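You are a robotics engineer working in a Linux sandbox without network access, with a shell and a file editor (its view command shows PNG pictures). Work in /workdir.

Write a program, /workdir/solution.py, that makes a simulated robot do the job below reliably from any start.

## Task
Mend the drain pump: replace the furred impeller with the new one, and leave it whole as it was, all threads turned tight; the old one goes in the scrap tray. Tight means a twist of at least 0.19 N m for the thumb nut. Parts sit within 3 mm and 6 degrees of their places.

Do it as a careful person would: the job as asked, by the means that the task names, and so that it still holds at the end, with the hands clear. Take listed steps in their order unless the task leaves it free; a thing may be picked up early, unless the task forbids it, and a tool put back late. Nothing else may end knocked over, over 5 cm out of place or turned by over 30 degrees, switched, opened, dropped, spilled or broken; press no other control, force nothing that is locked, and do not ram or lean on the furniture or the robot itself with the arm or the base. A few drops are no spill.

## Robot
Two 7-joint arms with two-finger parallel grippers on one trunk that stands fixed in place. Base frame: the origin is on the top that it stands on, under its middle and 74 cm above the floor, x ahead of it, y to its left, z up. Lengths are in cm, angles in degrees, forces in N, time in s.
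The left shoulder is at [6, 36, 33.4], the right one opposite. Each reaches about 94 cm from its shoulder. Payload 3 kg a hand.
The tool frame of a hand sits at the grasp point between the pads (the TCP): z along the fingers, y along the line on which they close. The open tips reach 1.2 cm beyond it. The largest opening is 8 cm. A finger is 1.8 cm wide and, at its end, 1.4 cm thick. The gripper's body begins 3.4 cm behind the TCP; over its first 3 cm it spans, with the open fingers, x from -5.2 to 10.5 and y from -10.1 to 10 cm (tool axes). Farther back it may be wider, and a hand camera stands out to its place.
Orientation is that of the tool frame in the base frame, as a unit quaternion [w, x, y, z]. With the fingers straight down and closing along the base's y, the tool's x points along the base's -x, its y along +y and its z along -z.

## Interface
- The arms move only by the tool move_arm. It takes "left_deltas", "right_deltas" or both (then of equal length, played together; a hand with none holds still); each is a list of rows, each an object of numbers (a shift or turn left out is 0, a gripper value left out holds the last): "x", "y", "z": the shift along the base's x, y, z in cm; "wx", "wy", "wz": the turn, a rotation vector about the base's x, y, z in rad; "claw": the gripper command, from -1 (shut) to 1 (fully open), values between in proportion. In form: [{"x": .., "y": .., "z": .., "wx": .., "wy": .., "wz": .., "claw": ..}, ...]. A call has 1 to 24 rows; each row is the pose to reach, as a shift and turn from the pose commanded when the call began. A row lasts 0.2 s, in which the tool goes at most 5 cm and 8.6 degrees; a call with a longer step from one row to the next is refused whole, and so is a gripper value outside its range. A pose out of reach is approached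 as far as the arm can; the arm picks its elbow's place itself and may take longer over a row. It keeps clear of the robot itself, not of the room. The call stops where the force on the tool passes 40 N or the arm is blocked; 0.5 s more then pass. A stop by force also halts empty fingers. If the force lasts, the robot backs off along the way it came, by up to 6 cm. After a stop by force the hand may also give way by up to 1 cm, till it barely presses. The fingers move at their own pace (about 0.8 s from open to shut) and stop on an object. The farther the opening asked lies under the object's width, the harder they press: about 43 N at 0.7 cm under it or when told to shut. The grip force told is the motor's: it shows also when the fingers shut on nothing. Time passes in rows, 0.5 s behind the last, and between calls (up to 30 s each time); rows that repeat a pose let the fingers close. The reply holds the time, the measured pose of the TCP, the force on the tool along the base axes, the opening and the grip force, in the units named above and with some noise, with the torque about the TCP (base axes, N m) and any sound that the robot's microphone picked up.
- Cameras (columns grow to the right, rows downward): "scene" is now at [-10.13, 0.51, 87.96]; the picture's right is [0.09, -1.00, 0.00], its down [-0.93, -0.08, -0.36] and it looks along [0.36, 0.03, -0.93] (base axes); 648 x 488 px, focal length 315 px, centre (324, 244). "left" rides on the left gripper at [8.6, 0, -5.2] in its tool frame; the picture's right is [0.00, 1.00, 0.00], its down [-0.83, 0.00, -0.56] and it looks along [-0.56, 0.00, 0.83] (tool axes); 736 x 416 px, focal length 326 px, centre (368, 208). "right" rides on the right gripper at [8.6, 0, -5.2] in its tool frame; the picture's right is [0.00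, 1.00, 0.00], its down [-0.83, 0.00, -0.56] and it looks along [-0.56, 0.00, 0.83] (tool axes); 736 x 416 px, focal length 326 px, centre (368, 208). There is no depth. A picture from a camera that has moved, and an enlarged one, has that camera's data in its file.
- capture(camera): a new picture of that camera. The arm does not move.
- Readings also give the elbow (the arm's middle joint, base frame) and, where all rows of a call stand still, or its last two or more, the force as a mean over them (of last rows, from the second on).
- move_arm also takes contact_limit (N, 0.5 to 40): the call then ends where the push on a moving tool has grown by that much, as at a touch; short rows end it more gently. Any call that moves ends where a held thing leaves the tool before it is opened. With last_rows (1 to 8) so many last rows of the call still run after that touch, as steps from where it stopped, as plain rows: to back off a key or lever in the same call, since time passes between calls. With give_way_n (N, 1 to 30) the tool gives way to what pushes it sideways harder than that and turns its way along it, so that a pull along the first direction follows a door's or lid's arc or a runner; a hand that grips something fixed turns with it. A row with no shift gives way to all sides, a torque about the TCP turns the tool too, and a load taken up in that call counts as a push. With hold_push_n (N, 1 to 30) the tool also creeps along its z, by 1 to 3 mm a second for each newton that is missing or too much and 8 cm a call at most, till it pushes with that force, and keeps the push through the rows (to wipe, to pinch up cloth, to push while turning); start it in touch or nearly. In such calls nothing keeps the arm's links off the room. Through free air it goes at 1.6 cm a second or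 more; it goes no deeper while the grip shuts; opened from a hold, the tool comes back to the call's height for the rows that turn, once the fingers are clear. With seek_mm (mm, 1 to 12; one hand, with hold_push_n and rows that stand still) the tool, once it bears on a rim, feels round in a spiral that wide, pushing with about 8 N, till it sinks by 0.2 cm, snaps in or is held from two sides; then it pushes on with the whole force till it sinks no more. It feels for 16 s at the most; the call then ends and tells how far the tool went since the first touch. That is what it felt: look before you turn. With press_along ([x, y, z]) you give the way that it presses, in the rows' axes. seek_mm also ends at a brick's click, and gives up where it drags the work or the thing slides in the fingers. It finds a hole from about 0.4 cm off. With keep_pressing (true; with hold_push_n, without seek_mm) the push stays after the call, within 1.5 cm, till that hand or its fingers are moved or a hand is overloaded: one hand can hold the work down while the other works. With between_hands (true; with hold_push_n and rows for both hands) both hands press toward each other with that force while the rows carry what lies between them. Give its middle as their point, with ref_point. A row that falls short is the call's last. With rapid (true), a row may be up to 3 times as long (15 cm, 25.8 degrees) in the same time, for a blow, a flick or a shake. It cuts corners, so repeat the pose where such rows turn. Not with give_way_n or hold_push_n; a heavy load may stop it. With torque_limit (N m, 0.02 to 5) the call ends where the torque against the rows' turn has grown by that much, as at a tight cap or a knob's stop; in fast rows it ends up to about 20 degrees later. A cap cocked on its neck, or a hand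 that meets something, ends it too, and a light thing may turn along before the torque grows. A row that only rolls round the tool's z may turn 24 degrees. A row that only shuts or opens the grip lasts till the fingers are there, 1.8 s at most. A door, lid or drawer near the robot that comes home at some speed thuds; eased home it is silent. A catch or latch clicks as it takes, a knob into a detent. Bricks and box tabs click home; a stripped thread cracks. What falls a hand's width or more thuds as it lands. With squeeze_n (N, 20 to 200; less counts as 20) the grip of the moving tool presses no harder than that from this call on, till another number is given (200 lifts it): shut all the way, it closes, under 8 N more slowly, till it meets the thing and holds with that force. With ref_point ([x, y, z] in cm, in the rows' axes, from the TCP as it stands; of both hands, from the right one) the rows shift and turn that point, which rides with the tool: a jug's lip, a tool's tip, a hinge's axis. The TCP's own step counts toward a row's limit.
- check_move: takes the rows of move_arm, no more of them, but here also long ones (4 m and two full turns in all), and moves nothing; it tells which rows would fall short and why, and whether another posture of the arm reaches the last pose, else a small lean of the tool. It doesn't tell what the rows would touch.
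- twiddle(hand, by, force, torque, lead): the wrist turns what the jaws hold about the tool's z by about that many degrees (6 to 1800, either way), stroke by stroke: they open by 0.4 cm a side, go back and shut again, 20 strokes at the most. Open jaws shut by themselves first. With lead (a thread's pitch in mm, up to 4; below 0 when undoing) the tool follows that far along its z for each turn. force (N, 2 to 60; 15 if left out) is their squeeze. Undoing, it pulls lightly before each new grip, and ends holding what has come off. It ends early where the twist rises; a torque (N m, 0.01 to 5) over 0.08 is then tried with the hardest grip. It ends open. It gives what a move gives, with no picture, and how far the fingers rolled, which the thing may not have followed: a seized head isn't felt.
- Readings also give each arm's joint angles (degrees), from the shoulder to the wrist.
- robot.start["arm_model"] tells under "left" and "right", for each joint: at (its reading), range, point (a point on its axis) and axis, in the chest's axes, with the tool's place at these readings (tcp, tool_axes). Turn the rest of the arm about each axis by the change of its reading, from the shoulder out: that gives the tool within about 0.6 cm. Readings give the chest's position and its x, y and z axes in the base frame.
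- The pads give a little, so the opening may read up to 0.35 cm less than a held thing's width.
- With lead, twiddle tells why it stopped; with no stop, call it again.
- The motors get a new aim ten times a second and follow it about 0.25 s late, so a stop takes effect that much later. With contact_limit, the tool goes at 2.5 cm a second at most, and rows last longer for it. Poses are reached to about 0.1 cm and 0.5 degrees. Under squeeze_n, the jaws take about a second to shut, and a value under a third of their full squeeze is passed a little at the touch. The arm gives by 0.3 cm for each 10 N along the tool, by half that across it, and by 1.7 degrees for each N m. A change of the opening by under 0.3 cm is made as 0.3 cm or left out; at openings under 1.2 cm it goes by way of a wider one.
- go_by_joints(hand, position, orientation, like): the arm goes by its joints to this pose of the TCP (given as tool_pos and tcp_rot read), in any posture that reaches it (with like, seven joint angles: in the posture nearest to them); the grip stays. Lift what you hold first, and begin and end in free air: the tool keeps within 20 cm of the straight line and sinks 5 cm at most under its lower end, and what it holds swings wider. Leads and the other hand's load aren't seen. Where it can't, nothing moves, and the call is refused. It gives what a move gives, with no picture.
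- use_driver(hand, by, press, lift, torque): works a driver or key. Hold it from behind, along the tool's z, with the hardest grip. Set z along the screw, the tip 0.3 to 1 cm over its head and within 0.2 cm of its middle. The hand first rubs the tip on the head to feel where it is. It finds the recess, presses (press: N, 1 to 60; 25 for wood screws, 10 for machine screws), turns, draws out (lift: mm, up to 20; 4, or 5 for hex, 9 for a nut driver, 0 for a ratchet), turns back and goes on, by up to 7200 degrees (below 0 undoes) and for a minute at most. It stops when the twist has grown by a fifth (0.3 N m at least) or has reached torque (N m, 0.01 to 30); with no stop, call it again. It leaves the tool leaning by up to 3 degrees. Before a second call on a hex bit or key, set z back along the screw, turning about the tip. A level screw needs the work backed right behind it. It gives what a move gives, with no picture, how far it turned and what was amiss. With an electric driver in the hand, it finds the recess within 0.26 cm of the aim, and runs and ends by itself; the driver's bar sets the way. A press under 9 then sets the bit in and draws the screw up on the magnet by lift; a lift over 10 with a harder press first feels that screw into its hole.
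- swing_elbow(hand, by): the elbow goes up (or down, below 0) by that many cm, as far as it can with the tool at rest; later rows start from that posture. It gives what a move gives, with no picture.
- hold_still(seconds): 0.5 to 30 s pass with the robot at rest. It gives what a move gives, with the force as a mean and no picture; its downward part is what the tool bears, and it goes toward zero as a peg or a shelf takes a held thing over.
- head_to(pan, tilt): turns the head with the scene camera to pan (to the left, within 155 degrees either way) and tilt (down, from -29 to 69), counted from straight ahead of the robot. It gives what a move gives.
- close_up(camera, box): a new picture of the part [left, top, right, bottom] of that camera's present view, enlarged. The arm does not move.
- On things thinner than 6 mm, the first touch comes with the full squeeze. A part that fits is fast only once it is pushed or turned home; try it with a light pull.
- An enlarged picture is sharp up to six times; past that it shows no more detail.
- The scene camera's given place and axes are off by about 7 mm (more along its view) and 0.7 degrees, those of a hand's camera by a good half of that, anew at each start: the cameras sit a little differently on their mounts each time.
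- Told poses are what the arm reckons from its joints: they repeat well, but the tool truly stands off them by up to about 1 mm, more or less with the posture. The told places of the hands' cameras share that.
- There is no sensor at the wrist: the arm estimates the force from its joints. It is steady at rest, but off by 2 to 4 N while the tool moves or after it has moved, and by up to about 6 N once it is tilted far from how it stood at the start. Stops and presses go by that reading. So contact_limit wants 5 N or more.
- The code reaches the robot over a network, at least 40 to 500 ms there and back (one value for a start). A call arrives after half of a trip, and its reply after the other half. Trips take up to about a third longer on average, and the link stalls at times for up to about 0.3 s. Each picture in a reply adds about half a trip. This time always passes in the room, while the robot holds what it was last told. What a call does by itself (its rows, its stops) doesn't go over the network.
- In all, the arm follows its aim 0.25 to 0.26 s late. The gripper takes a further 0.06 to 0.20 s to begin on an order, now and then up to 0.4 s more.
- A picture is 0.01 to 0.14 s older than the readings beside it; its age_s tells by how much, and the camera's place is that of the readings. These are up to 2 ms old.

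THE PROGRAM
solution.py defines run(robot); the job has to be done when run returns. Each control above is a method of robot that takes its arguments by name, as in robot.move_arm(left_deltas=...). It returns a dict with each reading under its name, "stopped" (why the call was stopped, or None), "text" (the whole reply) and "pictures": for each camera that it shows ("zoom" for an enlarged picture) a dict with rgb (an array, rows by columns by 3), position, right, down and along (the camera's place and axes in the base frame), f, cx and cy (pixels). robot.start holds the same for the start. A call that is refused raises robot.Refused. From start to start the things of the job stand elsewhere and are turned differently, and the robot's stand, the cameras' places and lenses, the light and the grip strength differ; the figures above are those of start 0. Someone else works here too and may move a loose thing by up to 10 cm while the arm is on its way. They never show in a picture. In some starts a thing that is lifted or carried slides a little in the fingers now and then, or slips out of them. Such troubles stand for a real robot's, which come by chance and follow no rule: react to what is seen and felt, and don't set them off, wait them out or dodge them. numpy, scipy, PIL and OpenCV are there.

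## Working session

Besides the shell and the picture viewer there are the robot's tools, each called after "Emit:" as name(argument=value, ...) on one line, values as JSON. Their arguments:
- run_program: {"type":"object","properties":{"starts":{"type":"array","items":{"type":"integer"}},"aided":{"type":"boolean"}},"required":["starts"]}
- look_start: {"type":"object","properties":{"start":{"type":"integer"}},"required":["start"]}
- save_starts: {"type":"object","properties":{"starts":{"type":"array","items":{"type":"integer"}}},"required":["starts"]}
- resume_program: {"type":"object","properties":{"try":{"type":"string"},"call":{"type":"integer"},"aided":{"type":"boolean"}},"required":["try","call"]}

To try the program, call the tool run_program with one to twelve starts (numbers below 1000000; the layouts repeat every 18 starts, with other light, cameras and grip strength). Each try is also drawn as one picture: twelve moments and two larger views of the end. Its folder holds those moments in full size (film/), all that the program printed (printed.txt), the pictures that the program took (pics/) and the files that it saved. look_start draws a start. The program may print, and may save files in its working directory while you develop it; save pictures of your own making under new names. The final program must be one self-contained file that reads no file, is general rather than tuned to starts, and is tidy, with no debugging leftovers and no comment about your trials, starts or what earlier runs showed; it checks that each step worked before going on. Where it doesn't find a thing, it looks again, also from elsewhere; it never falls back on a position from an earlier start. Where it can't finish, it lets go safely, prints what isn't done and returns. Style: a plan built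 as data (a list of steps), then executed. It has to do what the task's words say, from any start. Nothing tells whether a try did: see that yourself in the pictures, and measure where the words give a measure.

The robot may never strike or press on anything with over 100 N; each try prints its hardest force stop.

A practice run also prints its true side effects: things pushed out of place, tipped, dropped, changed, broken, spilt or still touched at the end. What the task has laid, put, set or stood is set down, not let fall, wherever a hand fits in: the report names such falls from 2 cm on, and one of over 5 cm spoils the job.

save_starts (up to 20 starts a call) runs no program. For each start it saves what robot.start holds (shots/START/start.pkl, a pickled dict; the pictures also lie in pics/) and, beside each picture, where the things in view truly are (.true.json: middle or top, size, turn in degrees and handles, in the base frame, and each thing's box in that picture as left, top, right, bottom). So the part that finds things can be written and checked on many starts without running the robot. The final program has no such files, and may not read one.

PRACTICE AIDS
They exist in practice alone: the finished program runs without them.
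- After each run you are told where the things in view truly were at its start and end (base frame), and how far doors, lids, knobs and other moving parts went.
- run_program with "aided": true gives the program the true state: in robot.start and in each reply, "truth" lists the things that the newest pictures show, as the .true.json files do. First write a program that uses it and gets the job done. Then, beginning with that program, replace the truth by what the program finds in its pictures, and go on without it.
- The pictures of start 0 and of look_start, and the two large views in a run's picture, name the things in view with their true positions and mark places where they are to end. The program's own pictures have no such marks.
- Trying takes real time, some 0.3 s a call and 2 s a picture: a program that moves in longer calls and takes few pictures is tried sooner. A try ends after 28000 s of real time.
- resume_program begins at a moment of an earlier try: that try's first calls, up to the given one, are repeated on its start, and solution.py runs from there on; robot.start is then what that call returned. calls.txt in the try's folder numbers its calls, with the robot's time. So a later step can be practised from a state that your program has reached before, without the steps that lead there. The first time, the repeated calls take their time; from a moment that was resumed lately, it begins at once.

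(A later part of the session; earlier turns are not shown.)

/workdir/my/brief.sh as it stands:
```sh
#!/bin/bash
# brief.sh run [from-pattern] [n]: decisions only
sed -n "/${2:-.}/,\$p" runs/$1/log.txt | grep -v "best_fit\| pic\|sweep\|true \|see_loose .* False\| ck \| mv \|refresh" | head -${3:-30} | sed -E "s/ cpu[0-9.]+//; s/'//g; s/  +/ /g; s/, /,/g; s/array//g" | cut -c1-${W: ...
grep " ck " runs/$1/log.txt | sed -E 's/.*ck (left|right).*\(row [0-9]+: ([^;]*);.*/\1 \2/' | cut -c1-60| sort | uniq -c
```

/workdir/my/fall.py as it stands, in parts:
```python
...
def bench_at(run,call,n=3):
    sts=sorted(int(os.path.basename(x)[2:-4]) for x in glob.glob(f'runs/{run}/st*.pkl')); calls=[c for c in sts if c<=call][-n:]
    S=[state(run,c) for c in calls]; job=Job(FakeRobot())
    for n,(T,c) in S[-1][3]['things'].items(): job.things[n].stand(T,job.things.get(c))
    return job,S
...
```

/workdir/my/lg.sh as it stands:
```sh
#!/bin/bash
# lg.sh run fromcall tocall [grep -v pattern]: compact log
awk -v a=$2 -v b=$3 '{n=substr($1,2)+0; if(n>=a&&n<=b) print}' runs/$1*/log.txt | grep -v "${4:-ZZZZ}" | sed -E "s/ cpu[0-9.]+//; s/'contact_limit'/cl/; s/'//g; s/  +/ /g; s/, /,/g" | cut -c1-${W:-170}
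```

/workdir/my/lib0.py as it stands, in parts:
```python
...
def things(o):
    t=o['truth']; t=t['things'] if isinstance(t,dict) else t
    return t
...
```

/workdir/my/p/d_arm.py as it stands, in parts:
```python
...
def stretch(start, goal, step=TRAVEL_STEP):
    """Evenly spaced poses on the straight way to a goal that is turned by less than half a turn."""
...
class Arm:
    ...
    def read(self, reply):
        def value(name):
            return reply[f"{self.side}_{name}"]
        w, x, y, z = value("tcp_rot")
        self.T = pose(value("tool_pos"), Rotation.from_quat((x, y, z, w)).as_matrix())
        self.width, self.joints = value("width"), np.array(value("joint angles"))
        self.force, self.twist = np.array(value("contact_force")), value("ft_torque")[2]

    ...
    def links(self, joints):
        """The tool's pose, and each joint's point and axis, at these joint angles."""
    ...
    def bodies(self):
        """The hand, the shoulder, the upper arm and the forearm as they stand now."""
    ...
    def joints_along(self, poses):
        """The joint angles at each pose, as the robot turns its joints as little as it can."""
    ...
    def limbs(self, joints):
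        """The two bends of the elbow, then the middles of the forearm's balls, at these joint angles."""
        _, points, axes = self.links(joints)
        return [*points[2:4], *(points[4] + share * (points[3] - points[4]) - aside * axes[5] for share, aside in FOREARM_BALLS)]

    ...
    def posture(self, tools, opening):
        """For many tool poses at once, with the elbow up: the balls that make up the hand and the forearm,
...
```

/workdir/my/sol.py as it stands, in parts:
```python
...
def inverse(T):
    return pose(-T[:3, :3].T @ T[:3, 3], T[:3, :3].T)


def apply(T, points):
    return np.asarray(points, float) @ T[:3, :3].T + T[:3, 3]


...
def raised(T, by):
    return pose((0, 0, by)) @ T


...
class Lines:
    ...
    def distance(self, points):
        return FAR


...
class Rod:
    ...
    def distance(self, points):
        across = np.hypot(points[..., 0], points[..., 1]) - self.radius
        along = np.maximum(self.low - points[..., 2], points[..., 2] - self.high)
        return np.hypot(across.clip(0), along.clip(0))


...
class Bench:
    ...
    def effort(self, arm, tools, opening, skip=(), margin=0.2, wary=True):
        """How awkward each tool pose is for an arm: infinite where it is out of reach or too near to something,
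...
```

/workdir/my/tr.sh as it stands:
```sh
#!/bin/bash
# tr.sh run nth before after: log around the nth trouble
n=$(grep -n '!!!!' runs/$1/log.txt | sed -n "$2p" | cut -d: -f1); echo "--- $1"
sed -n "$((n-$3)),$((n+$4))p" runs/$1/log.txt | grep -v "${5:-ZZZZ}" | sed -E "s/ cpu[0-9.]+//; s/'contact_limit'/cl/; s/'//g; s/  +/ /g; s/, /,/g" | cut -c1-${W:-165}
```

Emit:
run_program(starts=[2,5,6,8,10,12,13,14,16,20,23,24], aided=true)

```text
start 2: the program ran to its end; ended at 1532 s after 780 calls; force stops 0; side effects: none; picture: runs/039_start2/film.png
truly, at the start (base frame, cm): new impeller middle [23.9, -19.5, 1.3], turned 52.0 degrees; pump housing middle [37.0, -23.8, 9.9], turned -45.0 degrees; clamp plate middle [38.2, -22.6, 11.6], turned -45.0 degrees; thumb nut middle [34.9, -19.4, 11.8], turned -45.0 degrees; thumb nut middle [41.4, -25.9, 11.8], turned -45.0 degrees; drain pump leaflet middle [67.6, -7.8, 13.3], turned -35.0 degrees
truly, at the end (base frame, cm): new impeller middle [32.9, -27.0, 1.7], turned 42.0 degrees; pump housing middle [28.4, -9.1, 2.9], turned -29.0 degrees; clamp plate middle [41.3, 13.4, 0.9], turned -90.0 degrees; thumb nut middle [32.0, 4.4, 0.7], turned -164.0 degrees; thumb nut middle [38.3, -4.5, 0.7], turned -120.0 degrees; furred impeller middle [15.7, -8.4, 1.7], turned -163.0 degrees; scrap tray top [12.5, -7.4, 0.4], turned -42.0 degrees
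unscrew left nut: practice drop
take off clamp plate: practice drop
scrap furred impeller: practice drop
scrap furred impeller: the left arm was stopped: out of reach
scrap furred impeller: the left arm was stopped: stopped in row 14 (left hand): the arm was blocked (forearm on something outside); the commanded pose is now the measured one
press on new impeller: practice drop
press on new impeller: the new impeller isn't between the fingers
press on new impeller: the new impeller isn't between the fingers
press on new impeller: the new impeller isn't between the fingers
press on new impeller: the new impeller isn't between the fingers
press on new impeller: the new impeller isn't between the fingers
press on new impeller: the new impeller isn't between the fingers
Not done: press on new impeller, seat pump housing, seat clamp plate, screw on left nut, screw on right nut, stand clear

start 5: the program ran to its end; ended at 1262 s after 608 calls; force stops 0; side effects: none; picture: runs/039_start5/film.png
truly, at the start (base frame, cm): new impeller middle [4.7, -9.8, 1.3], turned -49.0 degrees; pump housing middle [11.6, -1.7, 9.9], turned -135.0 degrees; clamp plate middle [12.7, -2.8, 11.6], turned -135.0 degrees; thumb nut middle [16.0, 0.4, 11.8], turned -135.0 degrees; thumb nut middle [9.5, -6.1, 11.8], turned -135.0 degrees; scrap tray top [31.9, 11.3, 0.4], turned 77.0 degrees; drain pump leaflet middle [39.5, -18.1, 13.3], turned -150.0 degrees; scrap tray middle [31.9, 11.3, 1.5], turned 77.0 degrees
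truly, at the end (base frame, cm): pump housing middle [11.6, -1.7, 9.9], turned -136.0 degrees; clamp plate middle [12.7, -2.9, 11.6], turned -136.0 degrees; thumb nut middle [16.0, 0.4, 11.8], turned -105.0 degrees; thumb nut middle [9.5, -6.1, 11.8], turned -172.0 degrees; furred impeller middle [32.1, 11.0, 1.7], turned -164.0 degrees; scrap tray top [31.9, 11.3, 0.4], turned 77.0 degrees; drain pump leaflet middle [39.5, -18.1, 13.3], turned -150.0 degrees
seat clamp plate: the right arm was stopped: stopped in row 20 (right hand): the held thing left the tool; the commanded pose is now the measured one
screw on right nut: practice drop
The pump is mended.

start 6: the program ran to its end; ended at 1674 s after 761 calls; force stops 0; side effects: none; picture: runs/039_start6/film.png
truly, at the start (base frame, cm): new impeller middle [19.6, 28.1, 1.3], turned -154.0 degrees; pump housing middle [19.4, -3.0, 9.9], turned -90.0 degrees; clamp plate middle [21.0, -3.0, 11.6], turned -90.0 degrees; thumb nut middle [21.0, 1.6, 11.8], turned -90.0 degrees; thumb nut middle [21.0, -7.6, 11.8], turned -90.0 degrees; scrap tray top [34.7, 18.6, 0.4], turned 46.0 degrees; drain pump leaflet middle [51.2, -16.0, 13.3], turned -79.0 degrees
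truly, at the end (base frame, cm): pump housing middle [19.4, -2.9, 9.9], turned -90.0 degrees; clamp plate middle [21.0, -3.0, 11.6], turned -90.0 degrees; thumb nut middle [21.0, 1.6, 11.8], turned -168.0 degrees; thumb nut middle [21.0, -7.6, 11.8], turned 155.0 degrees; furred impeller middle [35.3, 18.3, 1.7], turned -16.0 degrees; scrap tray top [34.7, 18.6, 0.4], turned 46.0 degrees
unscrew right nut: practice drop
unscrew right nut: the right nut doesn't stay standing
take off pump housing: practice drop
press on new impeller: the right arm was stopped: out of reach
screw on left nut: practice drop
The pump is mended.

start 8: the program ran to its end; ended at 842 s after 445 calls; force stops 0; side effects: dp worn was dropped, not set down; picture: runs/039_start8/film.png
truly, at the start (base frame, cm): new impeller middle [19.2, 16.9, 1.3], turned -76.0 degrees; pump housing middle [29.4, 7.0, 9.9], turned -90.0 degrees; clamp plate middle [31.0, 7.0, 11.6], turned -90.0 degrees; thumb nut middle [31.0, 11.6, 11.8], turned -90.0 degrees; thumb nut middle [31.0, 2.4, 11.8], turned -90.0 degrees; scrap tray top [49.6, 35.2, 0.4], turned -122.0 degrees; drain pump leaflet middle [54.0, -2.1, 13.3], turned -88.0 degrees; scrap tray middle [49.6, 35.2, 1.5], turned -122.0 degrees
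truly, at the end (base frame, cm): new impeller middle [31.0, 7.0, 9.0], turned -90.0 degrees; pump housing middle [29.4, 7.0, 9.9], turned -90.0 degrees; clamp plate middle [31.0, 6.9, 11.6], turned -89.0 degrees; thumb nut middle [31.0, 11.6, 11.8], turned -152.0 degrees; thumb nut middle [31.0, 2.4, 11.8], turned -171.0 degrees; furred impeller middle [47.5, 36.0, 1.7], turned 41.0 degrees; scrap tray top [49.7, 35.3, 0.4], turned -122.0 degrees
scrap furred impeller: practice drop
The pump is mended.

start 10: the program ran to its end; ended at 1949 s after 913 calls; force stops 0; side effects: none; picture: runs/039_start10/film.png
truly, at the start (base frame, cm): new impeller middle [34.4, -5.1, 1.3], turned 150.0 degrees; pump housing middle [29.4, 7.0, 9.9], turned -90.0 degrees; clamp plate middle [31.0, 7.0, 11.6], turned -90.0 degrees; thumb nut middle [31.0, 11.6, 11.8], turned -90.0 degrees; thumb nut middle [31.0, 2.4, 11.8], turned -90.0 degrees; scrap tray top [14.8, 16.1, 0.4], turned 18.0 degrees; drain pump leaflet middle [57.5, 9.4, 13.3], turned -106.0 degrees; pump spares box middle [64.0, -43.0, 6.0], turned -99.0 degrees
truly, at the end (base frame, cm): pump housing middle [29.3, 7.0, 9.9], turned -90.0 degrees; clamp plate middle [31.0, 6.9, 11.6], turned 89.0 degrees; thumb nut middle [31.0, 11.6, 11.8], turned -169.0 degrees; thumb nut middle [31.0, 2.4, 11.8], turned -74.0 degrees; furred impeller middle [12.3, 12.0, 1.7], turned 13.0 degrees; scrap tray top [14.8, 16.1, 0.4], turned 18.0 degrees
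take off clamp plate: practice drop
scrap furred impeller: practice drop
seat pump housing: practice drop
screw on left nut: practice drop
screw on left nut: the left nut is out of the hands' reach
screw on left nut: the left nut is out of the hands' reach
screw on left nut: the jaws don't hold the left nut
screw on left nut: the left nut isn't between the fingers
The pump is mended.

start 12: the program ran to its end; ended at 879 s after 476 calls; force stops 0; side effects: dp worn was dropped, not set down; picture: runs/039_start12/film.png
truly, at the start (base frame, cm): new impeller middle [34.0, 4.4, 1.3], turned -56.0 degrees; pump housing middle [24.4, 2.0, 9.9], turned -90.0 degrees; clamp plate middle [26.0, 2.0, 11.6], turned -90.0 degrees; thumb nut middle [26.0, 6.6, 11.8], turned -90.0 degrees; thumb nut middle [26.0, -2.6, 11.8], turned -90.0 degrees; scrap tray top [18.8, 16.7, 0.4], turned -120.0 degrees; drain pump leaflet middle [55.3, 8.4, 13.3], turned -87.0 degrees
truly, at the end (base frame, cm): new impeller middle [26.0, 2.0, 9.0], turned -150.0 degrees; pump housing middle [24.3, 2.0, 9.9], turned -90.0 degrees; clamp plate middle [25.9, 1.9, 11.6], turned -91.0 degrees; thumb nut middle [26.0, 6.6, 11.8], turned 102.0 degrees; thumb nut middle [26.0, -2.6, 11.8], turned -51.0 degrees; furred impeller middle [19.7, 13.5, 1.7], turned -92.0 degrees; scrap tray top [18.8, 16.7, 0.4], turned -120.0 degrees
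unscrew right nut: practice drop
take off pump housing: practice drop
scrap furred impeller: practice drop
The pump is mended.

start 13: the program ran to its end; ended at 1304 s after 601 calls; force stops 0; side effects: none; picture: runs/039_start13/film.png
truly, at the start (base frame, cm): new impeller middle [34.2, 0.8, 1.3], turned 38.0 degrees; pump housing middle [24.4, 2.0, 9.9], turned -90.0 degrees; clamp plate middle [26.0, 2.0, 11.6], turned -90.0 degrees; thumb nut middle [26.0, 6.6, 11.8], turned -90.0 degrees; thumb nut middle [26.0, -2.6, 11.8], turned -90.0 degrees; scrap tray top [27.4, 19.7, 0.4], turned 53.0 degrees; drain pump leaflet middle [57.3, 7.9, 13.3], turned -97.0 degrees; pump spares box middle [59.0, -48.0, 6.0], turned -99.0 degrees
truly, at the end (base frame, cm): new impeller middle [26.0, 2.0, 9.0], turned -29.0 degrees; pump housing middle [24.4, 2.0, 9.9], turned -90.0 degrees; clamp plate middle [25.9, 1.9, 11.6], turned 90.0 degrees; thumb nut middle [26.0, 6.6, 11.8], turned -24.0 degrees; thumb nut middle [26.0, -2.6, 11.8], turned -154.0 degrees; furred impeller middle [27.7, 19.5, 1.7], turned -69.0 degrees; scrap tray top [27.4, 19.7, 0.4], turned 53.0 degrees
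seat pump housing: practice drop
seat clamp plate: the right arm was stopped: stopped in row 9 (right hand): the held thing left the tool; the commanded pose is now the measured one
seat clamp plate: the clamp plate catches on the way down
The pump is mended.

start 14: the program ran to its end; ended at 2338 s after 753 calls; force stops 0; side effects: none; picture: runs/039_start14/film.png
truly, at the start (base frame, cm): new impeller middle [19.5, 26.2, 1.3], turned 94.0 degrees; pump housing middle [29.4, 7.0, 9.9], turned -90.0 degrees; clamp plate middle [31.0, 7.0, 11.6], turned -90.0 degrees; thumb nut middle [31.0, 11.6, 11.8], turned -90.0 degrees; thumb nut middle [31.0, 2.4, 11.8], turned -90.0 degrees; furred impeller middle [31.0, 7.0, 9.0], turned -90.0 degrees; scrap tray top [25.9, 40.2, 0.4], turned -99.0 degrees; drain pump leaflet middle [61.7, 13.6, 13.3], turned -81.0 degrees; scrap tray middle [25.9, 40.2, 1.5], turned -99.0 degrees
truly, at the end (base frame, cm): new impeller middle [19.5, 26.2, 1.3], turned 94.0 degrees; pump housing middle [3.9, 20.5, 2.5], turned 92.0 degrees; clamp plate middle [34.5, 25.3, 0.9], turned -150.0 degrees; thumb nut middle [33.9, -8.1, 0.7], turned -176.0 degrees; thumb nut middle [43.0, -4.9, 0.7], turned -126.0 degrees; furred impeller middle [31.0, 7.0, 9.0], turned -90.0 degrees; scrap tray top [25.9, 40.2, 0.4], turned -99.0 degrees
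unscrew right nut: the right arm was stopped: stopped in row 17 (right hand): the held thing left the tool; the commanded pose is now the measured one
take off clamp plate: practice drop
take off pump housing: practice drop
take off pump housing: the right arm was stopped: stopped in row 10 (right hand): the held thing left the tool; the commanded pose is now the measured one
take off pump housing: the pump housing can't be found
take off pump housing: the pump housing can't be found
take off pump housing: the pump housing can't be found
take off pump housing: the pump housing can't be found
take off pump housing: the pump housing can't be found
Not done: take off pump housing, look at scrap tray, scrap furred impeller, look at new impeller, press on new impeller, seat pump housing, seat clamp plate, screw on left nut, screw on right nut, stand clear

start 16: the program ran to its end; ended at 830 s after 390 calls; force stops 0; side effects: none; picture: runs/039_start16/film.png
truly, at the start (base frame, cm): new impeller middle [28.7, 23.1, 1.3], turned -160.0 degrees; pump housing middle [29.4, 7.0, 9.9], turned -90.0 degrees; clamp plate middle [31.0, 7.0, 11.6], turned -90.0 degrees; thumb nut middle [31.0, 11.6, 11.8], turned -90.0 degrees; thumb nut middle [31.0, 2.4, 11.8], turned -90.0 degrees; furred impeller middle [31.0, 7.0, 9.0], turned -90.0 degrees; scrap tray top [15.9, 15.1, 0.4], turned 127.0 degrees; drain pump leaflet middle [58.2, -5.0, 13.3], turned -73.0 degrees
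truly, at the end (base frame, cm): new impeller middle [31.0, 7.0, 9.0], turned -90.0 degrees; pump housing middle [29.4, 7.0, 9.9], turned -90.0 degrees; clamp plate middle [31.1, 6.9, 11.6], turned -90.0 degrees; thumb nut middle [31.0, 11.6, 11.8], turned -154.0 degrees; thumb nut middle [31.0, 2.4, 11.8], turned -159.0 degrees; furred impeller middle [16.1, 15.1, 1.7], turned -87.0 degrees; scrap tray top [15.9, 15.1, 0.4], turned 127.0 degrees
The pump is mended.

start 20: the program ran to its end; ended at 3302 s after 1379 calls; force stops 0; side effects: dp worn was dropped, not set down; picture: runs/039_start20/film.png
truly, at the start (base frame, cm): new impeller middle [23.9, -19.5, 1.3], turned 52.0 degrees; pump housing middle [37.0, -23.8, 9.9], turned -45.0 degrees; clamp plate middle [38.2, -22.6, 11.6], turned -45.0 degrees; thumb nut middle [34.9, -19.4, 11.8], turned -45.0 degrees; thumb nut middle [41.4, -25.9, 11.8], turned -45.0 degrees; scrap tray top [12.5, -7.4, 0.4], turned -42.0 degrees; drain pump leaflet middle [67.6, -7.8, 13.3], turned -35.0 degrees
truly, at the end (base frame, cm): pump housing middle [37.0, -23.7, 9.9], turned -45.0 degrees; clamp plate middle [38.3, -22.6, 11.6], turned -45.0 degrees; thumb nut middle [34.9, -19.4, 11.8], turned 110.0 degrees; thumb nut middle [41.4, -25.9, 11.8], turned -64.0 degrees; furred impeller middle [14.4, -8.7, 1.7], turned 77.0 degrees; scrap tray top [12.7, -7.2, 0.4], turned -43.0 degrees
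scrap furred impeller: practice drop
press on new impeller: the new impeller doesn't sit in its place
screw on left nut: practice drop
screw on left nut: the left nut has something in the fingers' way
screw on left nut: the left nut is out of the hands' reach
screw on left nut: the left nut can't be found
screw on right nut: practice drop
screw on right nut: the right arm was stopped: stopped in row 3 (right hand): the held thing left the tool; the commanded pose is now the measured one
The pump is mended.

start 23: the program ran to its end; ended at 1352 s after 676 calls; force stops 0; side effects: none; picture: runs/039_start23/film.png
truly, at the start (base frame, cm): new impeller middle [4.7, -9.8, 1.3], turned -49.0 degrees; pump housing middle [11.6, -1.7, 9.9], turned -135.0 degrees; clamp plate middle [12.7, -2.8, 11.6], turned -135.0 degrees; thumb nut middle [16.0, 0.4, 11.8], turned -135.0 degrees; thumb nut middle [9.5, -6.1, 11.8], turned -135.0 degrees; scrap tray top [31.9, 11.3, 0.4], turned 77.0 degrees; drain pump leaflet middle [39.5, -18.1, 13.3], turned -150.0 degrees; scrap tray middle [31.9, 11.3, 1.5], turned 77.0 degrees
truly, at the end (base frame, cm): pump housing middle [11.5, -1.7, 9.9], turned -135.0 degrees; clamp plate middle [12.7, -3.0, 11.6], turned -135.0 degrees; thumb nut middle [16.0, 0.4, 11.8], turned -92.0 degrees; thumb nut middle [9.5, -6.1, 11.8], turned -88.0 degrees; furred impeller middle [32.2, 11.1, 1.7], turned -166.0 degrees; scrap tray top [31.9, 11.3, 0.4], turned 77.0 degrees; drain pump leaflet middle [39.5, -18.1, 13.3], turned -150.0 degrees
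seat pump housing: practice drop
seat clamp plate: practice drop
The pump is mended.

start 24: the program ran to its end; ended at 1392 s after 789 calls; force stops 0; side effects: none; picture: runs/039_start24/film.png
truly, at the start (base frame, cm): new impeller middle [19.6, 28.1, 1.3], turned -154.0 degrees; pump housing middle [19.4, -3.0, 9.9], turned -90.0 degrees; clamp plate middle [21.0, -3.0, 11.6], turned -90.0 degrees; thumb nut middle [21.0, 1.6, 11.8], turned -90.0 degrees; thumb nut middle [21.0, -7.6, 11.8], turned -90.0 degrees; scrap tray top [34.7, 18.6, 0.4], turned 46.0 degrees; drain pump leaflet middle [51.2, -16.0, 13.3], turned -79.0 degrees
truly, at the end (base frame, cm): new impeller middle [21.0, -3.0, 9.0], turned -150.0 degrees; pump housing middle [19.3, -3.0, 9.9], turned -91.0 degrees; clamp plate middle [21.1, -3.1, 11.6], turned 90.0 degrees; thumb nut middle [21.0, 1.6, 11.8], turned 56.0 degrees; thumb nut middle [21.0, -7.6, 11.8], turned -148.0 degrees; furred impeller middle [35.2, 18.1, 1.7], turned 10.0 degrees; scrap tray top [34.7, 18.6, 0.4], turned 46.0 degrees
unscrew left nut: practice drop
take off clamp plate: practice drop
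seat pump housing: the pump housing catches on the way down
seat clamp plate: practice drop
screw on left nut: practice drop
The pump is mended.
```

```bash
cd /workdir; W=210 my/tr.sh 039_start2 4 6 2 "best_fit"; W=210 my/tr.sh 039_start2 5 14 3 "best_fit\| ck "; W=210 my/tr.sh 039_start2 7 26 1 " ck "; grep -h "hardest press" runs/039*/log.txt | sed -E 's/.*so far: ([0-9]+).*/\1/' | sort -n | uniq -c; grep -c "leant" runs/039*/log.txt | grep -v ":0"
```

```text
--- 039_start2
[388 901s] mv l 14 {cl: 8.0} [19.73,13.58,2.86] F [3.1,0.5,0.9] Tz 0.1 w 3.0 g 0.1 j [164,-23,-126,-125] e 61 
[389 901s] pic
[389 901s] true furred impeller [19.8,13.6,1.3] in tool [ 0.45 -0.06 1.49] 119.0 0
[390 903s] mv l 1 {squeeze_n: 200} [19.73,13.59,2.85] F [3.11,0.44,0.92] Tz 0.1 w 1.37 g 41.0 j [164,-23,-126,-125] e 61 
[391 904s] mv l 5 {cl: 38} [19.75,13.58,3.1] F [3.3,-0.5,-0.2] Tz 0.08 w 1.37 g 40.8 j [162,-23,-124,-126] e 61 ["left hand out of reach,approached as far as the arm can: row 2 (row 2: the arm would meet the ro
[391 904s] !!!! TROUBLE the left arm was stopped: out of reach
[392 906s] mv l 1 [19.75,13.58,3.09] F [3.28,-0.45,-0.06] Tz 0.08 w 2.98 g 0.0 j [162,-23,-124,-126] e 61 
[393 906s] mv l 12 {cl: 15} [19.75,13.58,3.09] F [3.3,-0.4,0.0] Tz 0.08 w 2.98 g 0.1 j [162,-23,-124,-126] e 61 ["left hand out of reach,approached as far as the arm can: row 1 (row 1: the arm would meet the ro
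--- 039_start2
[552 978s] mv l 4 [19.76,13.63,8.96] F [1.4,1.0,0.1] Tz 0.07 w 2.98 g 0.0 j [137,-28,-96,-140] e 61 
[552 978s] go_over furred impeller (left,0,array([-211.,-30.,-0.]),0)
[553 978s] pic
[553 978s] sweep furred impeller (19.55 13.48 -0.01 y57.6 l0.0) 1.00
[553 978s] see_loose furred impeller True (19.72 13.51 -0.01 y29.2 l0.0)
[554 983s] mv l 8 {cl: 8.0} [19.72,13.54,5.64] F [2.7,0.3,1.1] Tz 0.13 w 2.98 g 0.0 j [151,-29,-111,-139] e 59 
[555 988s] mv l 14 {cl: 8.0} [19.69,13.43,3.22] F [2.4,1.3,0.5] Tz 0.19 w 2.98 g 0.1 j [155,-36,-119,-132] e 56 row 14 (left hand): the arm was blocked (forearm on something outside); the commanded pose is now 
[555 988s] !!!! TROUBLE the left arm was stopped: stopped in row 14 (left hand): the arm was blocked (forearm on something outside); the commanded pose is now the measured one
[556 989s] mv l 1 [19.69,13.43,3.22] F [2.45,1.3,0.46] Tz 0.2 w 3.58 g 0.1 j [155,-36,-119,-132] e 56 [hardest press of base,trunk or arm so far: 48 N]
[557 992s] mv l 12 {cl: 15} [19.73,13.44,9.25] F [2.8,0.5,-0.1] Tz 0.19 w 3.58 g 0.1 j [136,-33,-96,-136] e 59 [hardest press of base,trunk or arm so far: 48 N]
[557 992s] ==== scrap furred impeller
--- 039_start2
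[629 1150s] mv l 4 [32.04,-27.39,10.06] F [1.3,1.4,1.1] Tz 0.16 w 7.97 g 0.0 j [87,43,-22,86] e 51 [hardest press of base,trunk or arm so far: 48 N]
[630 1150s] pic
[630 1150s] true new impeller [32.9,-27.0,1.7] in tool [-0.9 -0.04 8.36] 42.0 13
[630 1150s] best_fit [0.05,0.03,0.06,0.12,1.17,0.44] 0.88
[630 1150s] best_fit [-0.49,0.31,0.23,-3.57,-2.29,11.96] 0.43
[630 1150s] best_fit [0.11,-0.23,0.25,-9.62,-9.61,3.36] 0.49
[630 1150s] best_fit [0.27,0.13,0.01,0.0,-0.01,-0.1] 0.64
[630 1150s] best_fit [0.05,0.01,0.0,0.01,0.0,5.0] 0.49
[630 1150s] best_fit [-0.0,-0.0,0.0,-0.03,-0.03,-0.0] 0.88
[630 1150s] best_fit [0.0,-0.0,0.01,0.34,0.0,-11.34] 0.72
[630 1150s] best_fit [0.0,-0.01,0.01,0.15,-0.05,10.69] 0.72
[630 1150s] see_fallen new impeller reach3 0.88 (33.09 -26.69 0.33 y11.2 l12.9) TRUE [([32.9,-27.0,1.7],42.0,13)]
[630 1150s] note_lie new impeller (33.09 -26.69 0.33 y11.2 l12.9) on None
[630 1150s] ==== press_on new impeller
[632 1160s] mv l 24 [32.72,-27.12,9.0] F [2.2,0.8,-0.5] Tz 0.0 w 3.0 g 0.0 j [68,44,2,-58] e 50 [hardest press of base,trunk or arm so far: 48 N]
[632 1160s] go_over new impeller (left,0,array([-138.,13.,-1.]),0)
[633 1160s] pic
[633 1160s] true new impeller [32.9,-27.0,1.7] in tool [-1.44 0.13 7.16] 42.0 13
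[633 1160s] sweep new impeller (32.69 -26.58 0.33 y53.6 l0.0) 0.23
[633 1160s] best_fit [0.01,-0.02,0.0,0.5,1.45,-0.78] 0.81
[633 1160s] see_loose new impeller True (33.10 -26.71 0.33 y10.6 l12.1)
[634 1164s] mv l 8 {cl: 8.0} [32.78,-27.12,5.54] F [3.2,0.8,1.0] Tz 0.15 w 3.0 g 0.0 j [67,48,3,-60] e 48 [hardest press of base,trunk or arm so far: 48 N]
[635 1168s] mv l 14 {cl: 8.0} [32.8,-27.17,2.92] F [1.5,-0.3,1.7] Tz 0.18 w 3.0 g 0.0 j [67,52,3,-59] e 46 [hardest press of base,trunk or arm so far: 48 N]
[636 1168s] pic
[636 1168s] true new impeller [32.9,-27.0,1.7] in tool [-0.07 -0. 1.23] 42.0 13
[636 1168s] best_fit [0.0,0.0,0.0,0.0,0.0,0.0] 0.00
[636 1168s] !!!! TROUBLE the new impeller isnt between the fingers
[637 1170s] mv l 1 [32.79,-27.18,2.93] F [1.77,-0.51,0.97] Tz 0.17 w 3.6 g 0.0 j [67,52,2,-59] e 46 [hardest press of base,trunk or arm so far: 48 N]
    111 48
runs/039_start2/log.txt:1
```

View /workdir/runs/039_start2/film.png

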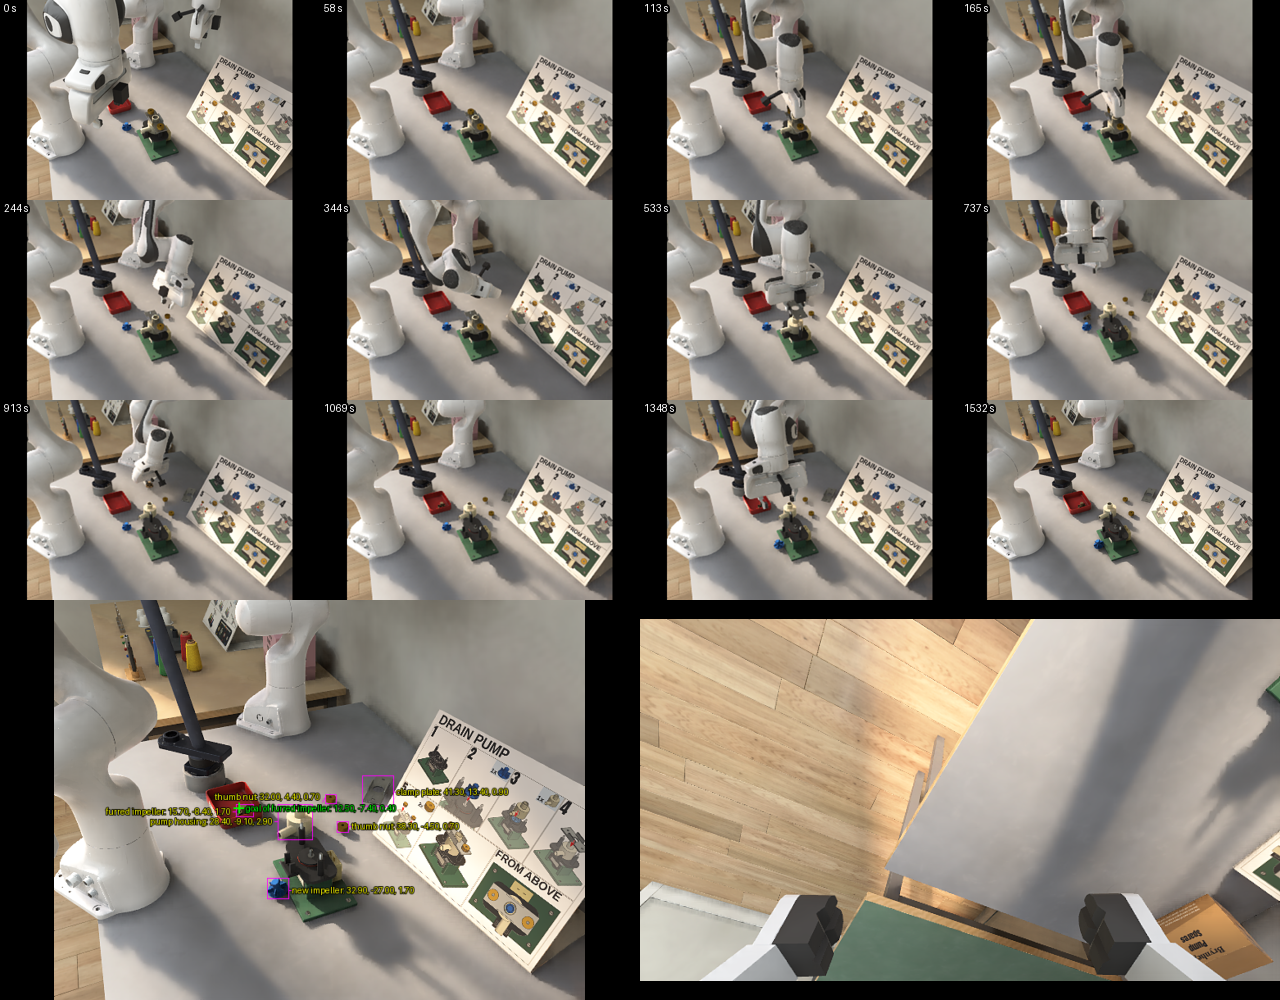

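```bash
cd /workdir && cat > /tmp/el3.py <<'E'
import sys; sys.path.insert(0,'/workdir/my')
from fall import *
from scipy.optimize import least_squares
np.set_printoptions(suppress=True)
job,S=bench_at('039_start2',553,1)
arm=job.arms[0]
def solve(T,j4):
    def f(x):
        A=arm.links(x)[0]; return np.r_[(A-T)[:3,3],30*Rotation.from_matrix(A[:3,:3]@T[:3,:3].T).as_rotvec(),0.2*(x[[0,1,2,6]]-j4)]
    r=min((least_squares(f,np.array([*j4[:3],90,a,90,j4[3]],float)) for a in (-90,0,90)),key=lambda r:r.cost); return r.x,r.cost
T0=S[0][3]['tool']
for z,j4 in ((8.96,[137,-28,-96,-140]),(5.64,[151,-29,-111,-139]),(3.22,[155,-36,-119,-132])):
    T=raised(T0,z-T0[2,3]); j,c=solve(T,np.array(j4,float)); L=np.array(arm.limbs(j)); print(j.round(),round(c,3)); print(' pumpframe',apply(inverse(job.pump.T),L[:2]).round(1).tolist(),'base',L[[0,1,2,6]].round(1).tolist(), distance(job.bodies()[:1],L).round(1),distance(job.bodies()[1:],L).round(1))
    if z>8: arm.joints=j; print(np.round(arm.joints_along(stretch(T,raised(T,-6),2))))
print(arm.posture(T[None],3)[2:],job.effort(arm,T[None],3,[job.things['furred impeller']]))
E
python3 /tmp/el3.py; W=150 my/lg.sh 039_start2 380 553 "best_fit\|true\| ck " | cut -c1-150 | head -40; grep " ck " runs/039_start2/log.txt | sed -E 's/.*ck (left|right).*\(row [0-9]+: ([^;]*);.*/\1 \2/' | cut -c1-60| sort | uniq -c
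```

```text
[ 137.  -28.  -96.  161.  -26.   50. -140.] 0.003
 pumpframe [[33.6, 63.6, 61.4], [34.0, 55.3, 61.0]] base [[16.9, 46.1, 61.3], [23.1, 40.6, 60.9], [26.5, 16.2, 30.3], [19.9, 13.4, 32.7]] [21.6 22.3 21.  18.2 15.6 13.7 19.  14.6] [63.2 56.3 28.6 31.2 34.6 38.6 30.3 36.6]
[[ 146.  -28. -105.  160.  -28.   47. -140.]
 [ 154.  -30. -114.  159.  -31.   44. -138.]
 [ 160.  -32. -122.  158.  -35.   41. -136.]]
[ 151.  -29. -111.  160.  -29.   45. -139.] 0.001
 pumpframe [[33.4, 59.9, 61.1], [33.7, 51.8, 59.7]] base [[19.4, 43.4, 61.1], [25.4, 37.9, 59.6], [26.6, 16.2, 26.9], [20.0, 13.6, 29.4]] [21.5 22.2 21.1 18.8 16.7 14.9 19.  15.2] [60.1 52.8 25.4 29.9 32.7 36.2 27.  33.7]
[ 155.  -36. -119.  158.  -40.   44. -132.] 0.002
 pumpframe [[36.2, 57.7, 59.0], [36.7, 49.8, 56.7]] base [[22.9, 43.8, 58.9], [28.9, 38.6, 56.6], [27.5, 16.6, 24.1], [20.8, 14.7, 26.9]] [21.1 22.  21.5 19.6 17.9 16.6 18.4 15.1] [57.2 49.5 23.  28.2 30.7 33.7 24.5 31.4]
(array([29.18]), array([47.47])) [4.48]
[380 876s] pic
[382 881s] mv l 17 [17.9,10.56,9.08] F [2.5,1.8,0.0] Tz 0.06 w 7.97 g 0.1 j [41,0,33,-20] e 65 
[383 881s] pic
[383 881s] see_fallen furred impeller reach3 0.95 (19.77 13.62 -0.02 y29.0 l0.0) TRUE [([19.8,13.6,1.3],119.0,0)]
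[383 881s] note_lie furred impeller (19.77 13.62 0.00 y29.0 l0.0) on None
[385 893s] mv l 23 [19.78,13.64,8.87] F [2.0,-0.7,1.6] Tz 0.05 w 3.0 g 0.1 j [113,-14,-66,-146] e 65 
[385 893s] go_over furred impeller (left,0,array([-211.,-15.,0.]),0)
[386 893s] pic
[386 893s] sweep furred impeller (19.66 13.61 0.00 y-4.0 l0.0) 1.00
[386 893s] see_loose furred impeller True (19.79 13.63 -0.00 y29.2 l0.0)
[387 897s] mv l 8 {cl: 8.0} [19.8,13.63,5.49] F [2.2,0.3,0.9] Tz 0.08 w 3.0 g 0.1 j [162,-7,-111,-155] e 64 
[388 901s] mv l 14 {cl: 8.0} [19.73,13.58,2.86] F [3.1,0.5,0.9] Tz 0.1 w 3.0 g 0.1 j [164,-23,-126,-125] e 61 
[389 901s] pic
[390 903s] mv l 1 {squeeze_n: 200} [19.73,13.59,2.85] F [3.11,0.44,0.92] Tz 0.1 w 1.37 g 41.0 j [164,-23,-126,-125] e 61 
[391 904s] mv l 5 {cl: 38} [19.75,13.58,3.1] F [3.3,-0.5,-0.2] Tz 0.08 w 1.37 g 40.8 j [162,-23,-124,-126] e 61 ["left hand out of reach,approached as
[391 904s] !!!! TROUBLE the left arm was stopped: out of reach
[392 906s] mv l 1 [19.75,13.58,3.09] F [3.28,-0.45,-0.06] Tz 0.08 w 2.98 g 0.0 j [162,-23,-124,-126] e 61 
[393 906s] mv l 12 {cl: 15} [19.75,13.58,3.09] F [3.3,-0.4,0.0] Tz 0.08 w 2.98 g 0.1 j [162,-23,-124,-126] e 61 ["left hand out of reach,approached as
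[393 906s] ==== scrap furred impeller
[552 978s] mv l 4 [19.76,13.63,8.96] F [1.4,1.0,0.1] Tz 0.07 w 2.98 g 0.0 j [137,-28,-96,-140] e 61 
[552 978s] go_over furred impeller (left,0,array([-211.,-30.,-0.]),0)
[553 978s] pic
[553 978s] sweep furred impeller (19.55 13.48 -0.01 y57.6 l0.0) 1.00
[553 978s] see_loose furred impeller True (19.72 13.51 -0.01 y29.2 l0.0)
[380 986s] mv l 3 [23.82,-19.49,8.62] F [0.4,0.9,0.0] Tz 0.01 w 1.4 g 45.1 j [54,29,17,-60] e 57 
[382 989s] mv l 9 [38.23,-22.58,16.26] F [0.4,0.2,0.9] Tz 0.15 w 1.4 g 45.3 j [50,32,12,-54] e 56 
[383 989s] pic
[383 989s] check_hold new impeller askew=False (-0.01 -0.00 2.67 y15.3 l179.5)
[383 989s] refresh_pump (38.14 -22.60 -0.07 y45.0 l0.0)
[383 989s] bring_over new impeller pump ((38.14 -22.60 7.63 y45.0 l0.0),array([-120.,1.,-0.]))
[384 992s] mv l 7 {cl: 6} [38.08,-22.63,12.99] F [1.6,1.2,0.6] Tz 0.24 w 1.36 g 44.6 j [51,36,12,-52] e 54 
[385 996s] mv l 12 {cl: 6} [38.14,-22.66,11.28] F [1.3,-0.2,1.2] Tz 0.29 w 1.36 g 44.9 j [51,37,12,-52] e 54 row 12 (left hand): the force on the tool
[386 998s] mv l 6 {hold_push_n: 9.0} [38.14,-22.66,11.28] F [0.63,1.26,8.23] Tz 0.28 w 1.36 g 45.2 j [51,37,12,-52] e 54 
[387 1000s] mv l 6 {hold_push_n: 16.5} [38.13,-22.66,11.09] F [-1.19,4.16,14.65] Tz 0.29 w 1.36 g 45.1 j [51,38,12,-52] e 54 
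[388 1003s] mv l 6 {hold_push_n: 24.0} [38.13,-22.65,10.51] F [-1.89,3.88,20.51] Tz 0.2 w 1.36 g 44.5 j [51,38,12,-52] e 53 
[389 1005s] mv l 6 {hold_push_n: 30} [38.11,-22.66,10.34] F [-2.48,6.86,28.85] Tz 0.24 w 1.36 g 44.8 j [51,38,12,-51] e 53 
[390 1007s] mv l 6 {hold_push_n: 30} [38.11,-22.65,10.34] F [-2.58,3.68,29.27] Tz 0.23 w 1.36 g 45.1 j [51,38,12,-52] e 53 
[391 1009s] mv l 6 {hold_push_n: 30} [38.12,-22.65,10.34] F [-2.62,3.77,30.37] Tz 0.24 w 1.36 g 45.1 j [51,38,12,-52] e 53 
[392 1011s] mv l 2 [38.12,-22.66,10.34] F [-1.9,5.6,16.5] Tz 0.24 w 1.36 g 45.3 j [51,38,12,-51] e 53 
[393 1012s] mv l 1 [38.12,-22.65,10.33] F [0.85,0.77,1.55] Tz 0.22 w 2.97 g 0.1 j [51,38,12,-51] e 53 
    156 left the arm would meet the robot's body
```

```bash
cd /workdir && W=190 my/brief.sh 039_start14 "DROPPED pump housing" 45; python3 - <<'E'
import re
L=open('/workdir/runs/039_start14/log.txt').read().split('\n')
i=[k for k,l in enumerate(L) if 'held thing left' in l and 'mv' in l][-1]
print('\n'.join(l[:170] for l in L[i-6:i+6] if 'best_fit' not in l))
E
```

```text
[227 482s] DROPPED pump housing (31.05 7.00 13.04 y0.0 l0.3)
[227 482s] !!!! TROUBLE practice drop
[239 501s] see_fallen pump housing reach15 0.90 (30.96 7.02 6.99 y0.9 l0.1) TRUE [([29.3,7.0,9.9],-89.0,0)]
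[249 522s] see_fallen pump housing reach3 0.92 (30.97 7.00 7.03 y0.8 l0.1) TRUE [([29.3,7.0,9.9],-89.0,0)]
[249 522s] note_lie pump housing (30.97 7.00 7.03 y0.8 l0.0) on pump
[249 522s] ==== take_off pump housing
[251 529s] go_over pump housing (right,0,([91.,-0.,0.]),0)
[252 529s] see_on_pump pump housing True (30.98 7.01 7.03 y0.9 l0.0)
[260 546s] !!!! TROUBLE the right arm was stopped: stopped in row 10 (right hand): the held thing left the tool; the commanded pose is now the measured one
[276 569s] see_fallen pump housing reach15 0.90 (4.75 23.50 2.87 y-93.6 l91.0) TRUE [([7.6,21.7,2.5],85.0,90)]
[276 569s] see_fallen pump housing reach3 0.92 (4.75 23.51 2.86 y85.7 l90.9) TRUE [([7.6,21.7,2.5],85.0,90)]
[276 569s] note_lie pump housing (4.75 23.51 2.86 y85.7 l90.9) on None
[276 569s] ==== take_off pump housing
[276 569s] go_over pump housing False
[276 569s] SHOVE pump housing (4.75 23.51 2.86 y85.7 l90.9)
[303 638s] see_fallen pump housing reach15 0.87 (6.07 22.28 2.79 y114.8 l90.9) TRUE [([9.5,22.0,2.5],115.0,90)]
[303 638s] see_fallen pump housing reach3 0.87 (6.06 22.28 2.79 y114.8 l90.9) TRUE [([9.5,22.0,2.5],115.0,90)]
[303 638s] note_lie pump housing (6.06 22.28 2.79 y114.8 l90.9) on None
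[303 638s] go_over pump housing False
[303 638s] SHOVE pump housing (6.06 22.28 2.79 y114.8 l90.9)
[390 723s] see_fallen pump housing reach15 0.33 (24.97 36.77 5.80 y156.2 l180.0) TRUE [([3.9,20.5,2.5],92.0,90)]
[400 770s] see_fallen pump housing reach15 0.38 (-7.58 -8.14 1.39 y-106.4 l14.6) TRUE [([3.9,20.5,2.5],92.0,90)]
[410 816s] see_fallen pump housing reach15 0.19 (32.99 11.60 6.60 y52.8 l102.7) TRUE [([3.9,20.5,2.5],92.0,90)]
[420 862s] see_fallen pump housing reach15 0.18 (31.14 34.26 5.80 y-110.2 l180.0) TRUE [([3.9,20.5,2.5],92.0,90)]
[429 902s] see_fallen pump housing reach15 0.50 (-8.08 -24.79 4.52 y6.4 l101.7) TRUE [([3.9,20.5,2.5],92.0,90)]
[440 946s] see_fallen pump housing reach3 0.58 (-10.85 -26.19 4.27 y-1.8 l100.9) TRUE [([3.9,20.5,2.5],92.0,90)]
[440 946s] see_fallen pump housing reach15 0.46 (-8.13 -24.83 4.08 y-31.8 l103.0) TRUE [([3.9,20.5,2.5],92.0,90)]
[451 996s] see_fallen pump housing reach15 0.37 (30.36 4.18 4.88 y164.4 l26.7) TRUE [([3.9,20.5,2.5],92.0,90)]
[461 1043s] see_fallen pump housing reach15 0.37 (37.45 7.50 4.38 y83.6 l96.3) TRUE [([3.9,20.5,2.5],92.0,90)]
[461 1043s] !!!! TROUBLE the pump housing cant be found
[472 1082s] see_fallen pump housing reach15 0.30 (25.33 37.68 6.02 y-49.6 l154.8) TRUE [([3.9,20.5,2.5],92.0,90)]
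[482 1129s] see_fallen pump housing reach15 0.41 (-7.81 -8.08 1.39 y-4.5 l17.6) TRUE [([3.9,20.5,2.5],92.0,90)]
[492 1174s] see_fallen pump housing reach15 0.20 (30.14 10.15 6.38 y113.6 l105.8) TRUE [([3.9,20.5,2.5],92.0,90)]
[502 1221s] see_fallen pump housing reach15 0.19 (34.30 35.31 5.74 y3.9 l76.7) TRUE [([3.9,20.5,2.5],92.0,90)]
[511 1260s] see_fallen pump housing reach15 0.47 (-8.15 -24.85 3.81 y-53.1 l100.3) TRUE [([3.9,20.5,2.5],92.0,90)]
[521 1307s] see_fallen pump housing reach15 0.29 (34.73 4.12 8.00 y1.1 l123.2) TRUE [([3.9,20.5,2.5],92.0,90)]
[531 1354s] see_fallen pump housing reach15 0.33 (37.62 7.33 3.51 y93.5 l75.0) TRUE [([3.9,20.5,2.5],92.0,90)]
[531 1354s] !!!! TROUBLE the pump housing cant be found
[542 1393s] see_fallen pump housing reach15 0.32 (26.56 36.24 5.80 y-129.5 l180.0) TRUE [([3.9,20.5,2.5],92.0,90)]
[552 1440s] see_fallen pump housing reach15 0.38 (-5.95 11.73 5.30 y8.6 l145.1) TRUE [([3.9,20.5,2.5],92.0,90)]
[562 1486s] see_fallen pump housing reach15 0.28 (33.04 11.17 6.10 y25.7 l95.6) TRUE [([3.9,20.5,2.5],92.0,90)]
[572 1532s] see_fallen pump housing reach15 0.20 (30.21 35.78 5.55 y-111.1 l141.1) TRUE [([3.9,20.5,2.5],92.0,90)]
[581 1572s] see_fallen pump housing reach15 0.23 (-7.33 -14.81 5.59 y91.9 l149.3) TRUE [([3.9,20.5,2.5],92.0,90)]
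[593 1620s] see_fallen pump housing reach15 0.32 (30.01 3.78 7.14 y-81.9 l78.7) TRUE [([3.9,20.5,2.5],92.0,90)]
[603 1668s] see_fallen pump housing reach15 0.38 (35.15 6.91 2.70 y43.1 l19.2) TRUE [([3.9,20.5,2.5],92.0,90)]
     85 right the arm would meet the other arm
[255 536s]      true pump housing [29.3, 7.0, 9.9] in tool [0.   1.68 2.27] -89.0 0
[255 536s]      true furred impeller [31.0, 7.0, 9.0] in tool [ 0.03 -0.02  3.16] -90.0 0
[256 538s]   mv r 1 {'squeeze_n': 200} [30.99, 7.02, 12.18] F [-0.99, -1.71, 0.09] Tz 0.03 w 2.46 g 41.7 j [64, 13, -4, -33] e 62  
[257 539s]   mv r 5 {'contact_limit': 15} [30.97, 7.01, 14.63] F [-2.6, -2.0, -1.4] Tz -0.03 w 2.46 g 42.4 j [64, 9, -4, -32] e 63  
[258 540s]   mv r 3  [30.97, 7.03, 18.19] F [-1.1, -2.0, -1.1] Tz -0.05 w 2.46 g 42.0 j [64, 5, -4, -32] e 64  
[260 546s]   mv r 10  [16.01, 13.07, 11.18] F [-1.7, -1.6, 0.0] Tz 0.01 w 0.0 g 32.7 j [75, 15, 4, -11] e 62 row 10 (right hand): the held thing left the tool; the comman
[260 546s] !!!! TROUBLE the right arm was stopped: stopped in row 10 (right hand): the held thing left the tool; the commanded pose is now the measured one
[261 548s]   mv r 1  [16.01, 13.07, 11.19] F [-1.7, -1.59, 0.03] Tz -0.01 w 3.0 g 0.0 j [75, 15, 4, -11] e 62  
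[262 551s]   mv r 12 {'contact_limit': 15} [15.95, 13.11, 17.19] F [-0.3, -1.7, -0.5] Tz -0.03 w 3.0 g 0.1 j [74, 7, 4, -12] e 64  
[264 553s]   mv r 6  [19.81, 6.36, 21.76] F [-1.9, -1.7, 0.3] Tz -0.01 w 7.96 g 0.1 j [70, -7, 2, -48] e 66  
[265 553s]   pic
```

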